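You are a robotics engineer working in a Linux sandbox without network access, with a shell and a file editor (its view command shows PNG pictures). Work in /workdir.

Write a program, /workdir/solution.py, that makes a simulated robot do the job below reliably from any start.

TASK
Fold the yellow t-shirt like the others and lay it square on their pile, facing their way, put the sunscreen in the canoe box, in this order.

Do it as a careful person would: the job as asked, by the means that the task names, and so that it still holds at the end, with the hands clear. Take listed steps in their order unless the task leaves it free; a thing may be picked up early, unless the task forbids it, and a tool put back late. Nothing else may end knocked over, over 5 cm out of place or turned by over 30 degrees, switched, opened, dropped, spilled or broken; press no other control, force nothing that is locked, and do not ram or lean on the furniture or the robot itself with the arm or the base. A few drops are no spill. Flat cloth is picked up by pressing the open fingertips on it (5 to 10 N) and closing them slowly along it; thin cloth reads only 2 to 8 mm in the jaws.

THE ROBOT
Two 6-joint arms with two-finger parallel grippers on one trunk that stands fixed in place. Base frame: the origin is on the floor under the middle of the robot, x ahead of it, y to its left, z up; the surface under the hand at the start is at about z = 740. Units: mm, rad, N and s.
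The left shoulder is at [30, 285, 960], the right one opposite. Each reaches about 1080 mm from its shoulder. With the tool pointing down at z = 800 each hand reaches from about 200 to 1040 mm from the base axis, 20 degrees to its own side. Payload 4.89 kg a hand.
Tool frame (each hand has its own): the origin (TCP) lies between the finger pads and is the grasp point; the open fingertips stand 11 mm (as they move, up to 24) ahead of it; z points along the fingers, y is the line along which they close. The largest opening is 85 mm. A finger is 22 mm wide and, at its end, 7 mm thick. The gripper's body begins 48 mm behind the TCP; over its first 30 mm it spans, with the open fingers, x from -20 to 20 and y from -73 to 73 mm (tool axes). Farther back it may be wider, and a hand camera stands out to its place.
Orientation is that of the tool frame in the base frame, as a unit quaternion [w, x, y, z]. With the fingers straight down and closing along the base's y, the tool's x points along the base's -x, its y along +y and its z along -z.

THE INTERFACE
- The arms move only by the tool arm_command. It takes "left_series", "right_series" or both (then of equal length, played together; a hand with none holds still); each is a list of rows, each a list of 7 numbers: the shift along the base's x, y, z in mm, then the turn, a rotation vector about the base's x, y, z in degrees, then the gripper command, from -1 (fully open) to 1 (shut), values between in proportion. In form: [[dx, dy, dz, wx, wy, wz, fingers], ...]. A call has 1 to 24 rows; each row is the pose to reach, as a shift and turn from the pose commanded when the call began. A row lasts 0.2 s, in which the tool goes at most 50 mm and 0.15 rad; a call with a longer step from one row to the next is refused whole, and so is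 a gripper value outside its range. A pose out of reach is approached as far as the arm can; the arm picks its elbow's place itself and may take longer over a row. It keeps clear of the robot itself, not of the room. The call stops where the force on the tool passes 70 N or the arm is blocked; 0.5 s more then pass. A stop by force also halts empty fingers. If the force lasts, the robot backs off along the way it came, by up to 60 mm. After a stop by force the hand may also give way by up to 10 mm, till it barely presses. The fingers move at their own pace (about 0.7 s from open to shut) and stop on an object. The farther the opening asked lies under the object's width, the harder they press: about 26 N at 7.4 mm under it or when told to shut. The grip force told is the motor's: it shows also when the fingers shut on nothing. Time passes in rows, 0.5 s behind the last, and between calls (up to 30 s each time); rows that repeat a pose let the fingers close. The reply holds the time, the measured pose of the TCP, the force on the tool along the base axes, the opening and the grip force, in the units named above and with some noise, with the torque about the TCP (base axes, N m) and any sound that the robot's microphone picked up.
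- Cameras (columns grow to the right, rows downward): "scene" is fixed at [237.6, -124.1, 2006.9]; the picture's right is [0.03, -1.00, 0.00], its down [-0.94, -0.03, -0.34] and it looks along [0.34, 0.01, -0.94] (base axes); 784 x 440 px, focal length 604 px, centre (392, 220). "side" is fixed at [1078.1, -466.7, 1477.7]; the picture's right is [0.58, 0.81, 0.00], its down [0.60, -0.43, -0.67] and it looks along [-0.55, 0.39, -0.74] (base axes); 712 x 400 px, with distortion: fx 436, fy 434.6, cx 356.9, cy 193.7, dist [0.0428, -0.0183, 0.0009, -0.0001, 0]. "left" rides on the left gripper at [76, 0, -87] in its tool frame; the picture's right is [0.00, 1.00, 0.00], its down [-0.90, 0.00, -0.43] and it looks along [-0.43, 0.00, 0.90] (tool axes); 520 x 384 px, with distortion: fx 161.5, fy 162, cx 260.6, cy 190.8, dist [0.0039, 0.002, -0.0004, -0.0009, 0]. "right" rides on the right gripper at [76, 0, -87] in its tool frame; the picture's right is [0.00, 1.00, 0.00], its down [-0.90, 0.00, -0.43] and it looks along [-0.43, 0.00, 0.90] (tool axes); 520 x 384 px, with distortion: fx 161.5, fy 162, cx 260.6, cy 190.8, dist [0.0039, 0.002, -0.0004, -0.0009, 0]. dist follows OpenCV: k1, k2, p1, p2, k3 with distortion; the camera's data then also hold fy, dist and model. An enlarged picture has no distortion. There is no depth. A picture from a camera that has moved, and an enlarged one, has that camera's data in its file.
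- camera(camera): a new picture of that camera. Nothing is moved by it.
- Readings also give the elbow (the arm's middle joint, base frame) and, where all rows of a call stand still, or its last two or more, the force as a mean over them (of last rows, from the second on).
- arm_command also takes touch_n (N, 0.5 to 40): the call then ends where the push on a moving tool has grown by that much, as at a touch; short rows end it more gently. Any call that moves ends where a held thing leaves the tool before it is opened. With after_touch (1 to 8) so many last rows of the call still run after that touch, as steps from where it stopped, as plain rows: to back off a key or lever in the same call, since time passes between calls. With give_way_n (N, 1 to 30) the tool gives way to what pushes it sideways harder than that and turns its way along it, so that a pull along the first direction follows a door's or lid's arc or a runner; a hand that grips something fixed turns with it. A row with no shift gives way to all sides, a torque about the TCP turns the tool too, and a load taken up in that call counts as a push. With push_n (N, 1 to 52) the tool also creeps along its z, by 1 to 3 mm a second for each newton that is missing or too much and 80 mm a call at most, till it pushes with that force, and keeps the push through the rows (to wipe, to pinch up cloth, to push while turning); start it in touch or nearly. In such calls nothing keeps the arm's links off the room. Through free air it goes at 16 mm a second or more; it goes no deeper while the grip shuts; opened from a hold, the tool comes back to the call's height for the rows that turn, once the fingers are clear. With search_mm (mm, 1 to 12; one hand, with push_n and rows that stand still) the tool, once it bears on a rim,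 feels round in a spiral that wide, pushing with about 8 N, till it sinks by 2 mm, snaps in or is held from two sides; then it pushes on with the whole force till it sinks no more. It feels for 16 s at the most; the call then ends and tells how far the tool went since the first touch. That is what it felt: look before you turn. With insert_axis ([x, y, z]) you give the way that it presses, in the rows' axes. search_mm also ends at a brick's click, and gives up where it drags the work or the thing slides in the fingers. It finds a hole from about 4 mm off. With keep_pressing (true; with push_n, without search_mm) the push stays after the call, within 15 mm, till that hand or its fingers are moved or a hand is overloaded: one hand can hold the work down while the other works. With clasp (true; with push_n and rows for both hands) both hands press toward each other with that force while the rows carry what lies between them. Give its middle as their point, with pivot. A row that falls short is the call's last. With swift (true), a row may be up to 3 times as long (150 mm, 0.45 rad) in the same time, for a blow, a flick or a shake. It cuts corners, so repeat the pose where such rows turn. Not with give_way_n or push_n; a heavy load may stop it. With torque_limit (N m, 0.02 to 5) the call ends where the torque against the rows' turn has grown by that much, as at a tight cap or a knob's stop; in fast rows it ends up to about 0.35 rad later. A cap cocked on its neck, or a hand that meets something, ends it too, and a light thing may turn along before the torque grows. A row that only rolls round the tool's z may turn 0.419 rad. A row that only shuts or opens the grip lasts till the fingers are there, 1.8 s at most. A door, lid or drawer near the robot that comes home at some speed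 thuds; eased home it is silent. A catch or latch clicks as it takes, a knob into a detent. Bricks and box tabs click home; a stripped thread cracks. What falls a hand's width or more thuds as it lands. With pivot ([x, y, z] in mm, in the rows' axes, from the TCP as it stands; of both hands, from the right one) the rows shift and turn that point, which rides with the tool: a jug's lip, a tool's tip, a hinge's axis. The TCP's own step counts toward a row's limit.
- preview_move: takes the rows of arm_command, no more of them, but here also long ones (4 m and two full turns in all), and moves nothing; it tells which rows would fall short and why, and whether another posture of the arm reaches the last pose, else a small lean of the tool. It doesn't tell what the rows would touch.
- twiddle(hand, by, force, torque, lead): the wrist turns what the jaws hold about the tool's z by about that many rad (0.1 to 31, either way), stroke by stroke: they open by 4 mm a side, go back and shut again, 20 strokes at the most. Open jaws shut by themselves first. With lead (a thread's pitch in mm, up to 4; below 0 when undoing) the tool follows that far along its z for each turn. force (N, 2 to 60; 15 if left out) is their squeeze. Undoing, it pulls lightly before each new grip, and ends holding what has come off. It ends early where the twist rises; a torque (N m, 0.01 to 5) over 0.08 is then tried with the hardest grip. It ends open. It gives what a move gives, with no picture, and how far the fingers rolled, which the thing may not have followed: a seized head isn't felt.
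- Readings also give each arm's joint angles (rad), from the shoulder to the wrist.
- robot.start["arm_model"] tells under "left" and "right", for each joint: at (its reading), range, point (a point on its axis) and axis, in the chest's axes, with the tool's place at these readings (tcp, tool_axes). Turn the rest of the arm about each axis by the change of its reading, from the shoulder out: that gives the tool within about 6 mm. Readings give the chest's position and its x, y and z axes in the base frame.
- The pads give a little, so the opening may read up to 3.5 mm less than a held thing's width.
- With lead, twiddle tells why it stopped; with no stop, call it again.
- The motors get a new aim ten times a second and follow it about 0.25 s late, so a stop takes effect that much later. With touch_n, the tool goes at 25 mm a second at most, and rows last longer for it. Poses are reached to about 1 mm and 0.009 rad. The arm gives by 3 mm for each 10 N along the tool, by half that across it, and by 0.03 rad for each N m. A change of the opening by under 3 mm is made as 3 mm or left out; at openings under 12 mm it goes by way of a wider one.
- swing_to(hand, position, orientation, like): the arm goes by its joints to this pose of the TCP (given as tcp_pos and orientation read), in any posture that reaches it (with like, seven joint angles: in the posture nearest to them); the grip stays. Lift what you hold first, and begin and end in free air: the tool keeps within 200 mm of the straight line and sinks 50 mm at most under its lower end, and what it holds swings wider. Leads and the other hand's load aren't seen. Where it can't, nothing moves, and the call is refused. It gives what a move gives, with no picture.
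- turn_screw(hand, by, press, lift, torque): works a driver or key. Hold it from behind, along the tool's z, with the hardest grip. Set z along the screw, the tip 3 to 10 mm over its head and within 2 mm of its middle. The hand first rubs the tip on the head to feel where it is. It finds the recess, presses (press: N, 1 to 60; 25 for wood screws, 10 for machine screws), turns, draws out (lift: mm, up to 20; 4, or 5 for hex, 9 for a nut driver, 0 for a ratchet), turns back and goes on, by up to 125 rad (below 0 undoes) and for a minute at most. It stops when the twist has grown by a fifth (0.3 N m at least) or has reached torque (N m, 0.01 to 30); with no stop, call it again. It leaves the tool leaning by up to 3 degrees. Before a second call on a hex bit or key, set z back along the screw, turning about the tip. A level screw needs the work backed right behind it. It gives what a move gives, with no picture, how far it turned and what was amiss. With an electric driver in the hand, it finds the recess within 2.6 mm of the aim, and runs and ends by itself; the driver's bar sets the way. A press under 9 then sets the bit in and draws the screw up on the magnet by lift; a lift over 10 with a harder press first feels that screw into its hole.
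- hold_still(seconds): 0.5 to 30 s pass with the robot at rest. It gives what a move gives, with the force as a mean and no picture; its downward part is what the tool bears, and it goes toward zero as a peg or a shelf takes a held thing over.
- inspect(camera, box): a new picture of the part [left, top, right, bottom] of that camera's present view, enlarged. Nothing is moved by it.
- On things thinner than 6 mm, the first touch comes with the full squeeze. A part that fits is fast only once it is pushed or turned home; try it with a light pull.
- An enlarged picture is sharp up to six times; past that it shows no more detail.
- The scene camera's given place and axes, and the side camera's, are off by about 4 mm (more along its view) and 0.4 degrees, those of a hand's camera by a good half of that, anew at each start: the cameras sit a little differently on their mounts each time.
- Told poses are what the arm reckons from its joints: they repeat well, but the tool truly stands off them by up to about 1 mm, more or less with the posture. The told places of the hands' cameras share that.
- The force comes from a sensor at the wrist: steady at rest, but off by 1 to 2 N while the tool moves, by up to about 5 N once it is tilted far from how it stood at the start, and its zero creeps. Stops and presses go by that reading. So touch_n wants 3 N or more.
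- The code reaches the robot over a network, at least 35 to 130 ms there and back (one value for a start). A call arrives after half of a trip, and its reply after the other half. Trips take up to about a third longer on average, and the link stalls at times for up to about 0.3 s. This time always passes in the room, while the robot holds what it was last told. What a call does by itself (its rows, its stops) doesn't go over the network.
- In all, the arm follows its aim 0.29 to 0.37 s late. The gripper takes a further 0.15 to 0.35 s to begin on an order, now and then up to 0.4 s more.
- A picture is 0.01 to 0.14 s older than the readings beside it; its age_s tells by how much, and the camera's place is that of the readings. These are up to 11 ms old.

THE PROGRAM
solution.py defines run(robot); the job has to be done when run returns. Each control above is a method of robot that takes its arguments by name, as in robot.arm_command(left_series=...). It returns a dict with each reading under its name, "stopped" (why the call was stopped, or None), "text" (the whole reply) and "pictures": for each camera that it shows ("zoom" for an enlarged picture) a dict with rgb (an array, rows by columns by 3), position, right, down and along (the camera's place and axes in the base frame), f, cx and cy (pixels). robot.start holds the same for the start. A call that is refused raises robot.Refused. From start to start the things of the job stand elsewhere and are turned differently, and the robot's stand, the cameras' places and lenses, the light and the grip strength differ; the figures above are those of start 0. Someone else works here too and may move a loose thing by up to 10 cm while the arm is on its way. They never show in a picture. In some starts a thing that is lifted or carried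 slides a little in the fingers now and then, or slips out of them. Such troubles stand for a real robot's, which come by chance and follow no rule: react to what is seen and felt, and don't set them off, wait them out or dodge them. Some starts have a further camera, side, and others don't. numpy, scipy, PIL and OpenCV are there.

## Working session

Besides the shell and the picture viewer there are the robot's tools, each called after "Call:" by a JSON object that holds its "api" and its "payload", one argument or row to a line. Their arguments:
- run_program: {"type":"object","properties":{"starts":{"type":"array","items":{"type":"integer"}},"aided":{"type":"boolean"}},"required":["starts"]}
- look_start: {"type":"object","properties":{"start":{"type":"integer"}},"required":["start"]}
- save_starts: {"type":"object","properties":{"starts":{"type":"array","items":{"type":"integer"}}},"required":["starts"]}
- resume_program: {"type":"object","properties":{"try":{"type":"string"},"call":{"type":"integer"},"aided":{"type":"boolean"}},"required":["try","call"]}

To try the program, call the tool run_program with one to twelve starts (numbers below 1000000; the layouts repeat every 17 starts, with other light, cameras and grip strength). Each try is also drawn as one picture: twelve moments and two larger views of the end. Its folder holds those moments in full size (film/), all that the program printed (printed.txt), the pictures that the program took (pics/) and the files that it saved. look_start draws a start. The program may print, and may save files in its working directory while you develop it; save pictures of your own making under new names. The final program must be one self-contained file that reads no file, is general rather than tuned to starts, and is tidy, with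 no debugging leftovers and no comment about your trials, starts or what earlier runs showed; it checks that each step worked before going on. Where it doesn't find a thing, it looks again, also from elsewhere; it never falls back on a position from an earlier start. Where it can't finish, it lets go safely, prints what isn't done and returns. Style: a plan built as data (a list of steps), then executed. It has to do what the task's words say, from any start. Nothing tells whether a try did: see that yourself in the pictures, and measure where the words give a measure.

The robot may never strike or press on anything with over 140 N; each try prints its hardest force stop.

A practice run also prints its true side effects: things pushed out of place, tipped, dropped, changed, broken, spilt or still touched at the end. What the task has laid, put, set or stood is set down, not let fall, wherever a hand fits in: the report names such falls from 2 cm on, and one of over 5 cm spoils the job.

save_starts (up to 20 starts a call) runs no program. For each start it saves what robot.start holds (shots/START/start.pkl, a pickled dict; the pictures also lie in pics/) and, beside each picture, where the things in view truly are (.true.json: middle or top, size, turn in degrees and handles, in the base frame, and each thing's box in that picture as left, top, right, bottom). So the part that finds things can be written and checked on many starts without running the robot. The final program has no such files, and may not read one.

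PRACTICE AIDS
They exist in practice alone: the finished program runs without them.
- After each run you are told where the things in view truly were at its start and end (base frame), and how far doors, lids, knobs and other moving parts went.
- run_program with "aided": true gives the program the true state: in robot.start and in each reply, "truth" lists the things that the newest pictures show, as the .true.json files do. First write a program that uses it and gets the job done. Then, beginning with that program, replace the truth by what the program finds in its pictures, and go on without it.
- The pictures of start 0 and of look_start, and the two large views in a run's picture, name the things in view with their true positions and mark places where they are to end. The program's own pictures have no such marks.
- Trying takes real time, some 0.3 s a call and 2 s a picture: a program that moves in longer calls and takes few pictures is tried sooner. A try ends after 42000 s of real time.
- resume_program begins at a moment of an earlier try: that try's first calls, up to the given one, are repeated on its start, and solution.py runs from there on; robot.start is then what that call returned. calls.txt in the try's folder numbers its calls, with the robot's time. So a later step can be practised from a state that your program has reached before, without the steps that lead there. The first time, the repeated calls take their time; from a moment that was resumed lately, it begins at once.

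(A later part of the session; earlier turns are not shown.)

View /tmp/a.png

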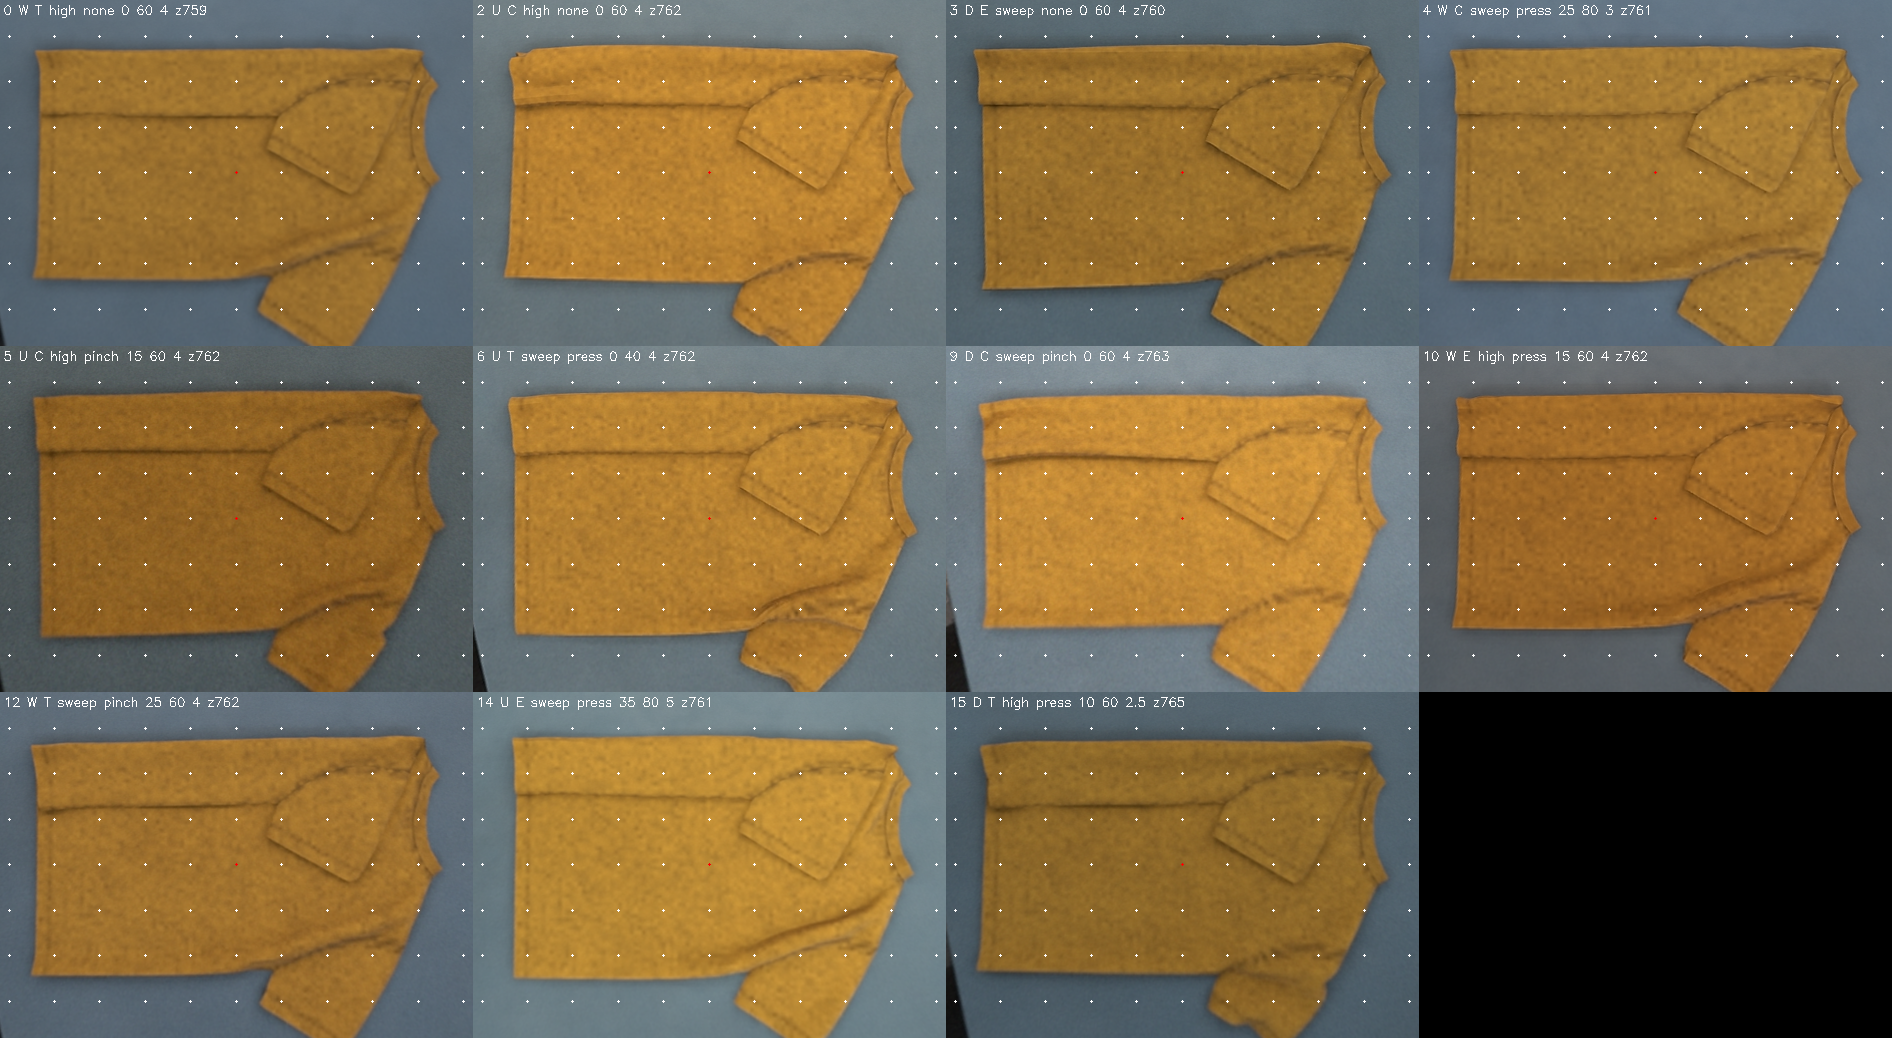

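View /tmp/b.png

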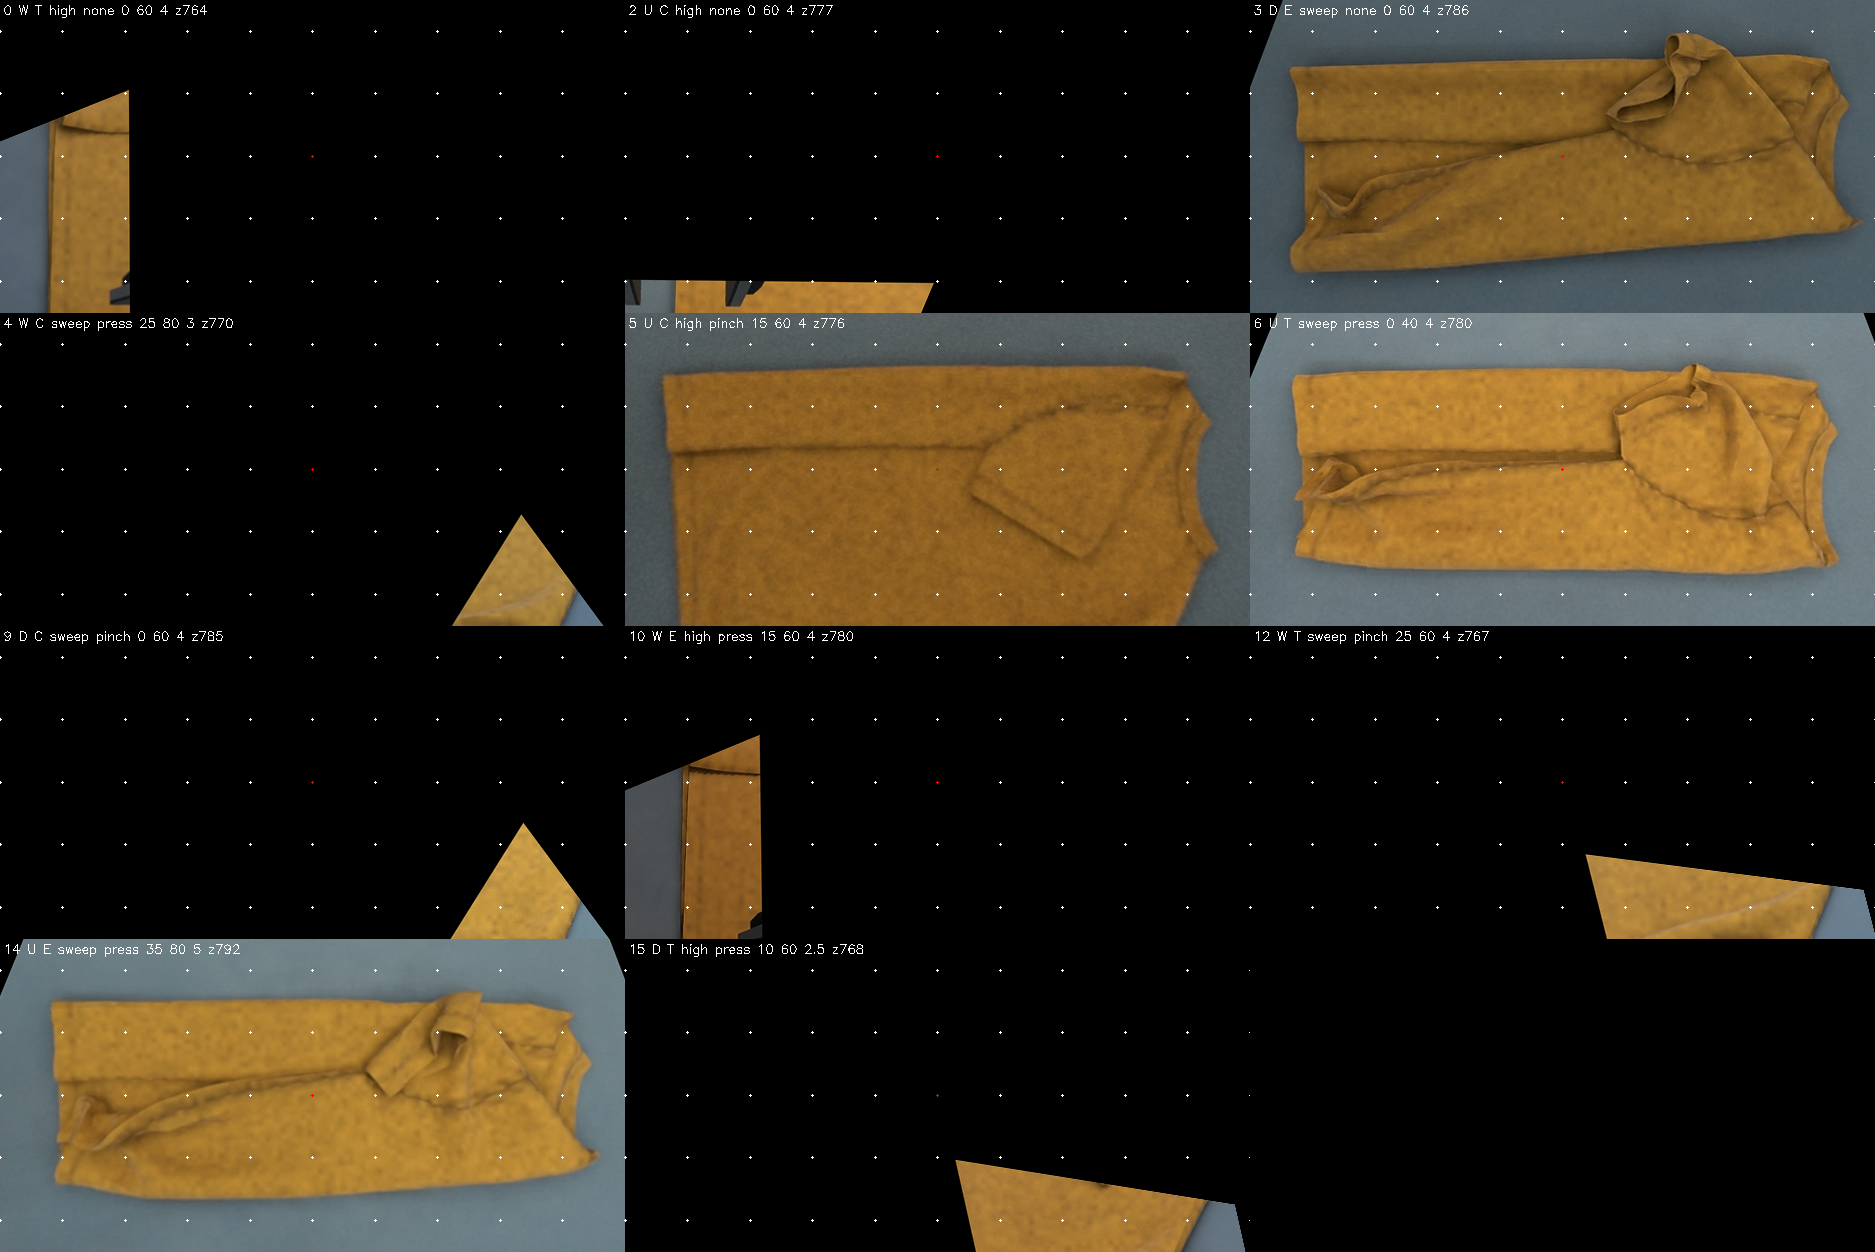

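```bash
cd /workdir; ls; ls dev runs | head -120
```

```text
__pycache__
dev
pics
runs
shots
solution.py
start0
dev:
b0.py
b1.py
build.py
d1.py
e1.py
e2.py
e3.py
e4.py
f1.py
f2.py
fake.py
kin.py
layouts.json
lib.py
m0.py
m1.py
m2.py
orth.py
p1.py
p2.py
s1.py
sheet.py
stage.py
vis.py
vt.py
world.py

runs:
002_start0
003_start0
003_start3
004_start0
006_start0
006_start17
006_start20
006_start34
006_start51
006_start68
007_start0
008_start0
008_start17
008_start20
008_start34
008_start37
008_start51
008_start54
008_start68
008_start71
009_start0
009_start1
009_start2
009_start3
009_start4
009_start5
009_start6
009_start7
009_start8
010_start10
010_start11
010_start12
010_start13
010_start14
010_start15
010_start16
010_start9
011_start0
011_start1
011_start10
011_start12
011_start14
011_start15
011_start2
011_start3
011_start4
011_start5
011_start6
011_start9
012_start15
013_start0
013_start1
013_start10
013_start12
013_start14
013_start15
013_start2
013_start3
013_start4
013_start5
013_start6
013_start9
```

```bash
cd /workdir; cat dev/m0.py
```

```text
import cv2
import numpy as np
from scipy.interpolate import CubicHermiteSpline
from scipy.spatial import cKDTree
from scipy.spatial.transform import Rotation

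HANDS = ("left", "right")
SIDE = {"left": 1, "right": -1}
TABLE = 740.0                   # height of the table top
TIP = 24.0                      # nearly shut fingertips, ahead of the TCP
CAMERA = np.array([76.0, 0.0, -87.0])   # hand camera, in the tool frame
OPEN = 85.0


class Trouble(Exception):
    """A step cannot go on."""


class Again(Trouble):
    """A step has to be begun anew."""


# ---------------------------------------------------------------- geometry

def vec(*parts):
    return np.array(parts, float)


def unit(v):
    return v / np.linalg.norm(v)


def ray(degrees):
    return vec(np.cos(np.radians(degrees)), np.sin(np.radians(degrees)))


def bearing(v):
    return float(np.degrees(np.arctan2(v[1], v[0])))


def wrap(degrees):
    return (degrees + 180.0) % 360.0 - 180.0


class Frame:
    """A place on the table with a heading: u runs along it, v to its left."""

    def __init__(self, origin, heading):
        self.origin, self.heading = np.array(origin, float), float(heading)
        self.u, self.v = ray(heading), ray(heading + 90)

    def at(self, u, v):
        return self.origin + u * self.u + v * self.v

    def local(self, points):
        return (points - self.origin) @ np.stack([self.u, self.v], 1)


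class Pose:
    """A hand's pose: its fingertips' place and height over the table, its yaw (at 0 the
    fingers close along y), the lean of its body (degrees toward x, y) and its opening."""

    def __init__(self, xy, height, yaw, width=None, lean=(0, 0)):
        self.xy, self.height, self.yaw = np.array(xy, float), float(height), float(yaw)
        self.width, self.lean = width, np.array(lean, float)

    def but(self, **changes):
        return Pose(**{**vars(self), **changes})

    def rotation(self):
        tilt = Rotation.from_rotvec(np.radians([-self.lean[1], self.lean[0], 0]))
        return tilt * Rotation.from_euler("yz", [180, self.yaw], degrees=True)

    def tcp(self):
        return vec(*self.xy, TABLE + self.height) - self.rotation().apply([0, 0, TIP])

    def toward(self, other, part):
        return Pose(**{key: value + (getattr(other, key) - value) * part
                       for key, value in vars(self).items()})


def arm_base(hand):
    return vec(60, 420 * SIDE[hand], 960)


def arm_geometry(hand, pose):
    """The arm's azimuth at a pose, and the distance from its shoulder to its wrist."""
    z = pose.rotation().apply([0, 0, 1])
    wrist = pose.tcp() - 242 * z - arm_base(hand)
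    offset = np.arcsin(min(1.0, 134 / np.linalg.norm(wrist[:2])))
    azimuth = bearing(wrist) + SIDE[hand] * np.degrees(offset)
    ahead, aside = vec(*ray(azimuth), 0), vec(*ray(azimuth + 90), 0)
    wrist = wrist - 100 * unit(np.cross(z, aside))
    return azimuth, float(np.hypot(wrist @ ahead, wrist[2]))


def within_reach(hand, pose, toward=None):
    """The pose, leaning as little further (toward the arm's base) as the reach needs."""
    if toward is None:
        toward = unit(arm_base(hand)[:2] - pose.xy)
    for degrees in range(50):
        for sign in (1, -1):
            leaning = pose.but(lean=pose.lean + sign * degrees * toward)
            if 165 < arm_geometry(hand, leaning)[1] < 795:
                return leaning
    raise Trouble("a place is out of the %s hand's reach" % hand)


def unwound(hand, pose):
    """The pose with its yaw counted the way round that the wrist can roll."""
    azimuth = arm_geometry(hand, pose)[0]
    return pose.but(yaw=azimuth + wrap(pose.yaw - azimuth))


# ---------------------------------------------------------------- the arms

class Arms:
    """Moves the hands through poses and keeps the newest readings."""

    def __init__(self, robot):
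        self.robot, self.reading = robot, robot.start
        self.asked = {h: self.width(h) if self.squeeze(h) < 2 else 0.0 for h in HANDS}

    def width(self, hand):
        return self.reading[hand + "_width"]

    def squeeze(self, hand):
        return self.reading[hand + "_grasp_force"]

    def holds(self, hand):
        return self.width(hand) > 1.0 and self.squeeze(hand) > 5

    def pose(self, hand):
        w, x, y, z = self.reading[hand + "_orientation"]
        rotation = Rotation.from_quat([x, y, z, w])
        up = -rotation.apply([0, 0, 1])
        lean = ray(bearing(up)) * np.degrees(np.arccos(min(1.0, up[2])))
        tips = np.array(self.reading[hand + "_tcp_pos"]) - TIP * up
        pose = Pose(tips[:2], tips[2] - TABLE, 0, self.asked[hand], lean)
        level = Rotation.from_rotvec(np.radians([lean[1], -lean[0], 0])) * rotation
        return unwound(hand, pose.but(yaw=bearing(level.apply([0, 1, 0])) - 90))

    def play(self, tracks, **options):
        """Sends one row for each pose of the hands' tracks, which are equally long."""
        for first in range(0, len(next(iter(tracks.values()))), 24):
            series = {}
            for hand, track in tracks.items():
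                now, rows = self.pose(hand), track[first:first + 24]
                series[hand + "_series"] = [
                    [*(row.tcp() - now.tcp()).tolist(),
                     *(row.rotation() * now.rotation().inv()).as_rotvec(degrees=True).tolist(),
                     float(np.clip(1 - 2 * row.width / OPEN, -1, 1))] for row in rows]
                self.asked[hand] = rows[-1].width
            self.reading = self.robot.arm_command(**series, **options)
            if options:
                continue
            for hand, track in tracks.items():
                goal = track[first:first + 24][-1]
                miss = np.linalg.norm(self.pose(hand).tcp() - goal.tcp())
                if self.reading["stopped"] or miss > 12:
                    raise Trouble("the %s hand did not get through (%s)"
                                  % (hand, self.reading["stopped"] or "it fell short"))

    def move(self, step=44, **ways):
        """Takes the hands through their lists of poses, leg by leg together."""
        now = {hand: self.pose(hand) for hand in ways}
        tracks = {hand: [] for hand in ways}
        for leg in range(max(map(len, ways.values()))):
            goals, rows = {}, 1
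            for hand, way in ways.items():
                goal = unwound(hand, within_reach(hand, way[min(leg, len(way) - 1)]))
                goals[hand] = goal.but(width=now[hand].width) if goal.width is None else goal
                turn = np.hypot(goal.yaw - now[hand].yaw, np.linalg.norm(goal.lean - now[hand].lean))
                rows = max(rows, np.linalg.norm(goal.tcp() - now[hand].tcp()) / step, turn / 7.5)
            rows = int(np.ceil(rows))
            for hand in ways:
                tracks[hand] += [now[hand].toward(goals[hand], (k + 1) / rows) for k in range(rows)]
            now = goals
        self.play(tracks)

    def set_fingers(self, hands, widths, **options):
        self.play({h: [self.pose(h).but(width=w) for w in widths] for h in hands}, **options)
```

```bash
cd /workdir; cat dev/m1.py
```

```text
# ---------------------------------------------------------------- pictures

CLEAR_ROWS = 215                # a hand camera's rows that the fingers leave free


def project(picture, points):
    """Pixels of base-frame points."""
    offset = points - np.asarray(picture["position"])
    depth = np.maximum(offset @ np.asarray(picture["along"]), 1.0)
    x, y = (offset @ np.asarray(picture[axis]) / depth for axis in ("right", "down"))
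    if picture.get("dist") is not None:
        k1, k2, p1, p2 = picture["dist"][:4]
        r2 = np.minimum(x * x + y * y, 9.0)
        gain = 1 + k1 * r2 + k2 * r2 * r2
        x, y = (x * gain + 2 * p1 * x * y + p2 * (r2 + 2 * x * x),
                y * gain + 2 * p2 * x * y + p1 * (r2 + 2 * y * y))
    return np.stack([picture["f"] * x + picture["cx"],
                     picture.get("fy", picture["f"]) * y + picture["cy"]], -1)


class Blob:
    """A patch of one colour: its outline on the table and whether the view cuts it off."""

    def __init__(self, outline, cut):
        self.outline, self.cut = outline, cut
        moments = cv2.moments(outline.astype(np.float32))
        self.area = moments["m00"]
        self.middle = vec(moments["m10"], moments["m01"]) / self.area

    def farthest(self, direction):
        return self.outline[np.argmax(self.outline @ direction)]

    def depth_of(self, point):
        """How far a point lies inside the outline (below 0: outside)."""
        return cv2.pointPolygonTest(self.outline.astype(np.float32), tuple(map(float, point)), True)


class TopView:
    """A picture redrawn as seen from straight above, true at one height over the table.
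    Colours are told relative to the table's, which takes out the camera's colour cast."""

    def __init__(self, picture, middle, radius, height):
        self.picture, self.height = picture, height
        self.scale = max(0.5, radius / 400)
        self.corner = np.asarray(middle, float) - radius
        steps = np.arange(0, 2 * radius, self.scale)
        x, y = np.meshgrid(self.corner[0] + steps, self.corner[1] + steps)
        pixels = project(picture, np.dstack([x, y, np.full_like(x, TABLE + height)])).astype(np.float32)
        image = picture["rgb"].astype(np.float32)
        self.seen = ((pixels >= 1) & (pixels <= vec(*image.shape[1::-1]) - 2)).all(-1)
        image = cv2.GaussianBlur(image, (0, 0), 0.7)
        self.rgb = cv2.remap(image, pixels[..., 0], pixels[..., 1], cv2.INTER_LINEAR) + 4
        red, _, blue = self.rgb.transpose(2, 0, 1)
        cool = self.seen & (blue > 0.97 * red) & (blue < 1.7 * red) & (blue > 65)
        self.table = np.median(self.rgb[cool], 0) if cool.sum() > 200 else vec(100, 114, 125)
        shade = np.log(self.rgb / self.table)
        self.redness, self.yellowness = shade[..., 0] - shade[..., 1], shade[..., 1] - shade[..., 2]
        self.light = shade.mean(-1)

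    def mask(self, colour):
        r, y, light = self.redness, self.yellowness, self.light
        return self.seen & {
            "table": lambda: (abs(r) < 0.12) & (abs(y) < 0.12) & (light > -0.55),
            "yellow": lambda: (y > 0.55) & (r > 0.15) & (r < 0.28 + 0.36 * y),
            "orange": lambda: (y > 0.45) & (r > 0.28 + 0.38 * y),
            "white": lambda: (light > 0.35) & (abs(r - 0.15) < 0.2) & (abs(y - 0.15) < 0.22),
            "green": lambda: (y - r > 0.15) & (r < 0.08) & (light < -0.1),
        }[colour]()

    def area_of(self, blob):
        cells = np.round((blob.outline - self.corner) / self.scale).astype(np.int32)
        return cv2.fillPoly(np.zeros(self.seen.shape, np.uint8), [cells], 1)

    def blobs(self, *colours, least=100.0, gap=2.0):
        """The patches of these colours, the largest first."""
        mask = np.any([self.mask(colour) for colour in colours], 0).astype(np.uint8)
        disc = cv2.getStructuringElement(cv2.MORPH_ELLIPSE, (2 * int(np.ceil(gap / self.scale)) + 1,) * 2)
        mask = cv2.morphologyEx(mask, cv2.MORPH_OPEN, np.ones((3, 3), np.uint8))
        mask = cv2.morphologyEx(mask, cv2.MORPH_CLOSE, disc)
        inner = cv2.erode(self.seen.astype(np.uint8), np.ones((5, 5), np.uint8), borderValue=0)
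        found = []
        for contour in cv2.findContours(mask, cv2.RETR_EXTERNAL, cv2.CHAIN_APPROX_NONE)[0]:
            if cv2.contourArea(contour) * self.scale ** 2 >= least:
                cells = contour[:, 0]
                found.append(Blob(self.corner + cells * self.scale, not inner[cells[:, 1], cells[:, 0]].all()))
        return sorted(found, key=lambda blob: -blob.area)


class Block:
    """A roughly rectangular patch: a frame at its middle, its length and its width."""

    def __init__(self, blob, heading):
        self.blob = blob
        for _ in range(3):
            u, v = Frame(blob.middle, heading).local(blob.outline).T
            sides = abs(u - (u.max() + u.min()) / 2) < 0.36 * np.ptp(u)
            left, right = (np.polyfit(u[sides & (s * v > 0)], v[sides & (s * v > 0)], 1) for s in (1, -1))
            heading += np.degrees(np.arctan((left[0] + right[0]) / 2))
        self.length, self.width = np.ptp(u), left[1] - right[1]
        middle = Frame(blob.middle, heading).at((u.max() + u.min()) / 2, (left[1] + right[1]) / 2)
        self.frame = Frame(middle, heading)


def squareness(blob):
    """The heading, within 45 degrees of straight ahead, of the least rectangle round a patch."""
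    return (cv2.minAreaRect(blob.outline.astype(np.float32))[2] + 45) % 90 - 45


def left_edge(blob, heading):
    """A frame along the long, straight left edge of a patch."""
    rough = Frame(blob.middle, heading)
    u, v = rough.local(blob.outline).T
    side = (abs(u - (u.max() + u.min()) / 2) < 0.42 * np.ptp(u)) & (v > v.max() - 70)
    slope, offset = np.polyfit(u[side], v[side], 1)
    return Frame(rough.at(0, offset), heading + np.degrees(np.arctan(slope)))


class OpenShirt:
    """A t-shirt lying open: a frame from the collar's top toward the hem, and its measures."""

    def __init__(self, blob):
        self.blob = blob
        points, tree = blob.outline[::6], cKDTree(blob.outline)

        def lopsidedness(heading):
            across = ray(heading + 90)
            return tree.query(points - 2 * np.outer((points - blob.middle) @ across, across))[0].mean()

        rough = Frame(blob.middle, min(range(-90, 90), key=lopsidedness))
        self.lopsided = lopsidedness(rough.heading)
        tips = [blob.farthest(s * rough.v) for s in (1, -1)]
        if rough.local(np.mean(tips, 0))[0] > 0:
            rough, tips = Frame(blob.middle, rough.heading + 180), tips[::-1]
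        hem = [blob.farthest(rough.u + s * rough.v) for s in (1, -1)]
        axis = Frame(np.mean(hem, 0), bearing(hem[0] - hem[1] + tips[0] - tips[1]) - 90)
        u, v = axis.local(blob.outline).T
        self.length = -u.min()
        self.frame = Frame(axis.at(u.min(), 0), axis.heading)
        self.half_hem = np.linalg.norm(hem[0] - hem[1]) / 2
        self.half_span = np.linalg.norm(tips[0] - tips[1]) / 2
        self.tip_u = self.frame.local(np.mean(tips, 0))[0]

    def shoulder_u(self, offset):
        """How far below the collar's top the shoulders lie, this far from the middle."""
        u, v = self.frame.local(self.blob.outline).T
        return np.mean([u[abs(v - s * offset) < 2].min() for s in (1, -1)])


def level_seen_twice(pictures, middle, radius=50):
    """The height over the table at which two pictures of a patterned top agree."""
    x, y = np.meshgrid(*(np.arange(m - radius, m + radius, 2.0) for m in middle))

    def agreement(height):
        patches = []
        for picture in pictures:
            pixels = project(picture, np.dstack([x, y, np.full_like(x, TABLE + height)])).astype(np.float32)
            patches.append(cv2.remap(picture["rgb"], pixels[..., 0], pixels[..., 1], cv2.INTER_LINEAR))
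        return cv2.matchTemplate(*patches, cv2.TM_CCOEFF_NORMED)[0, 0]

    return float(max(range(0, 150), key=agreement))
```

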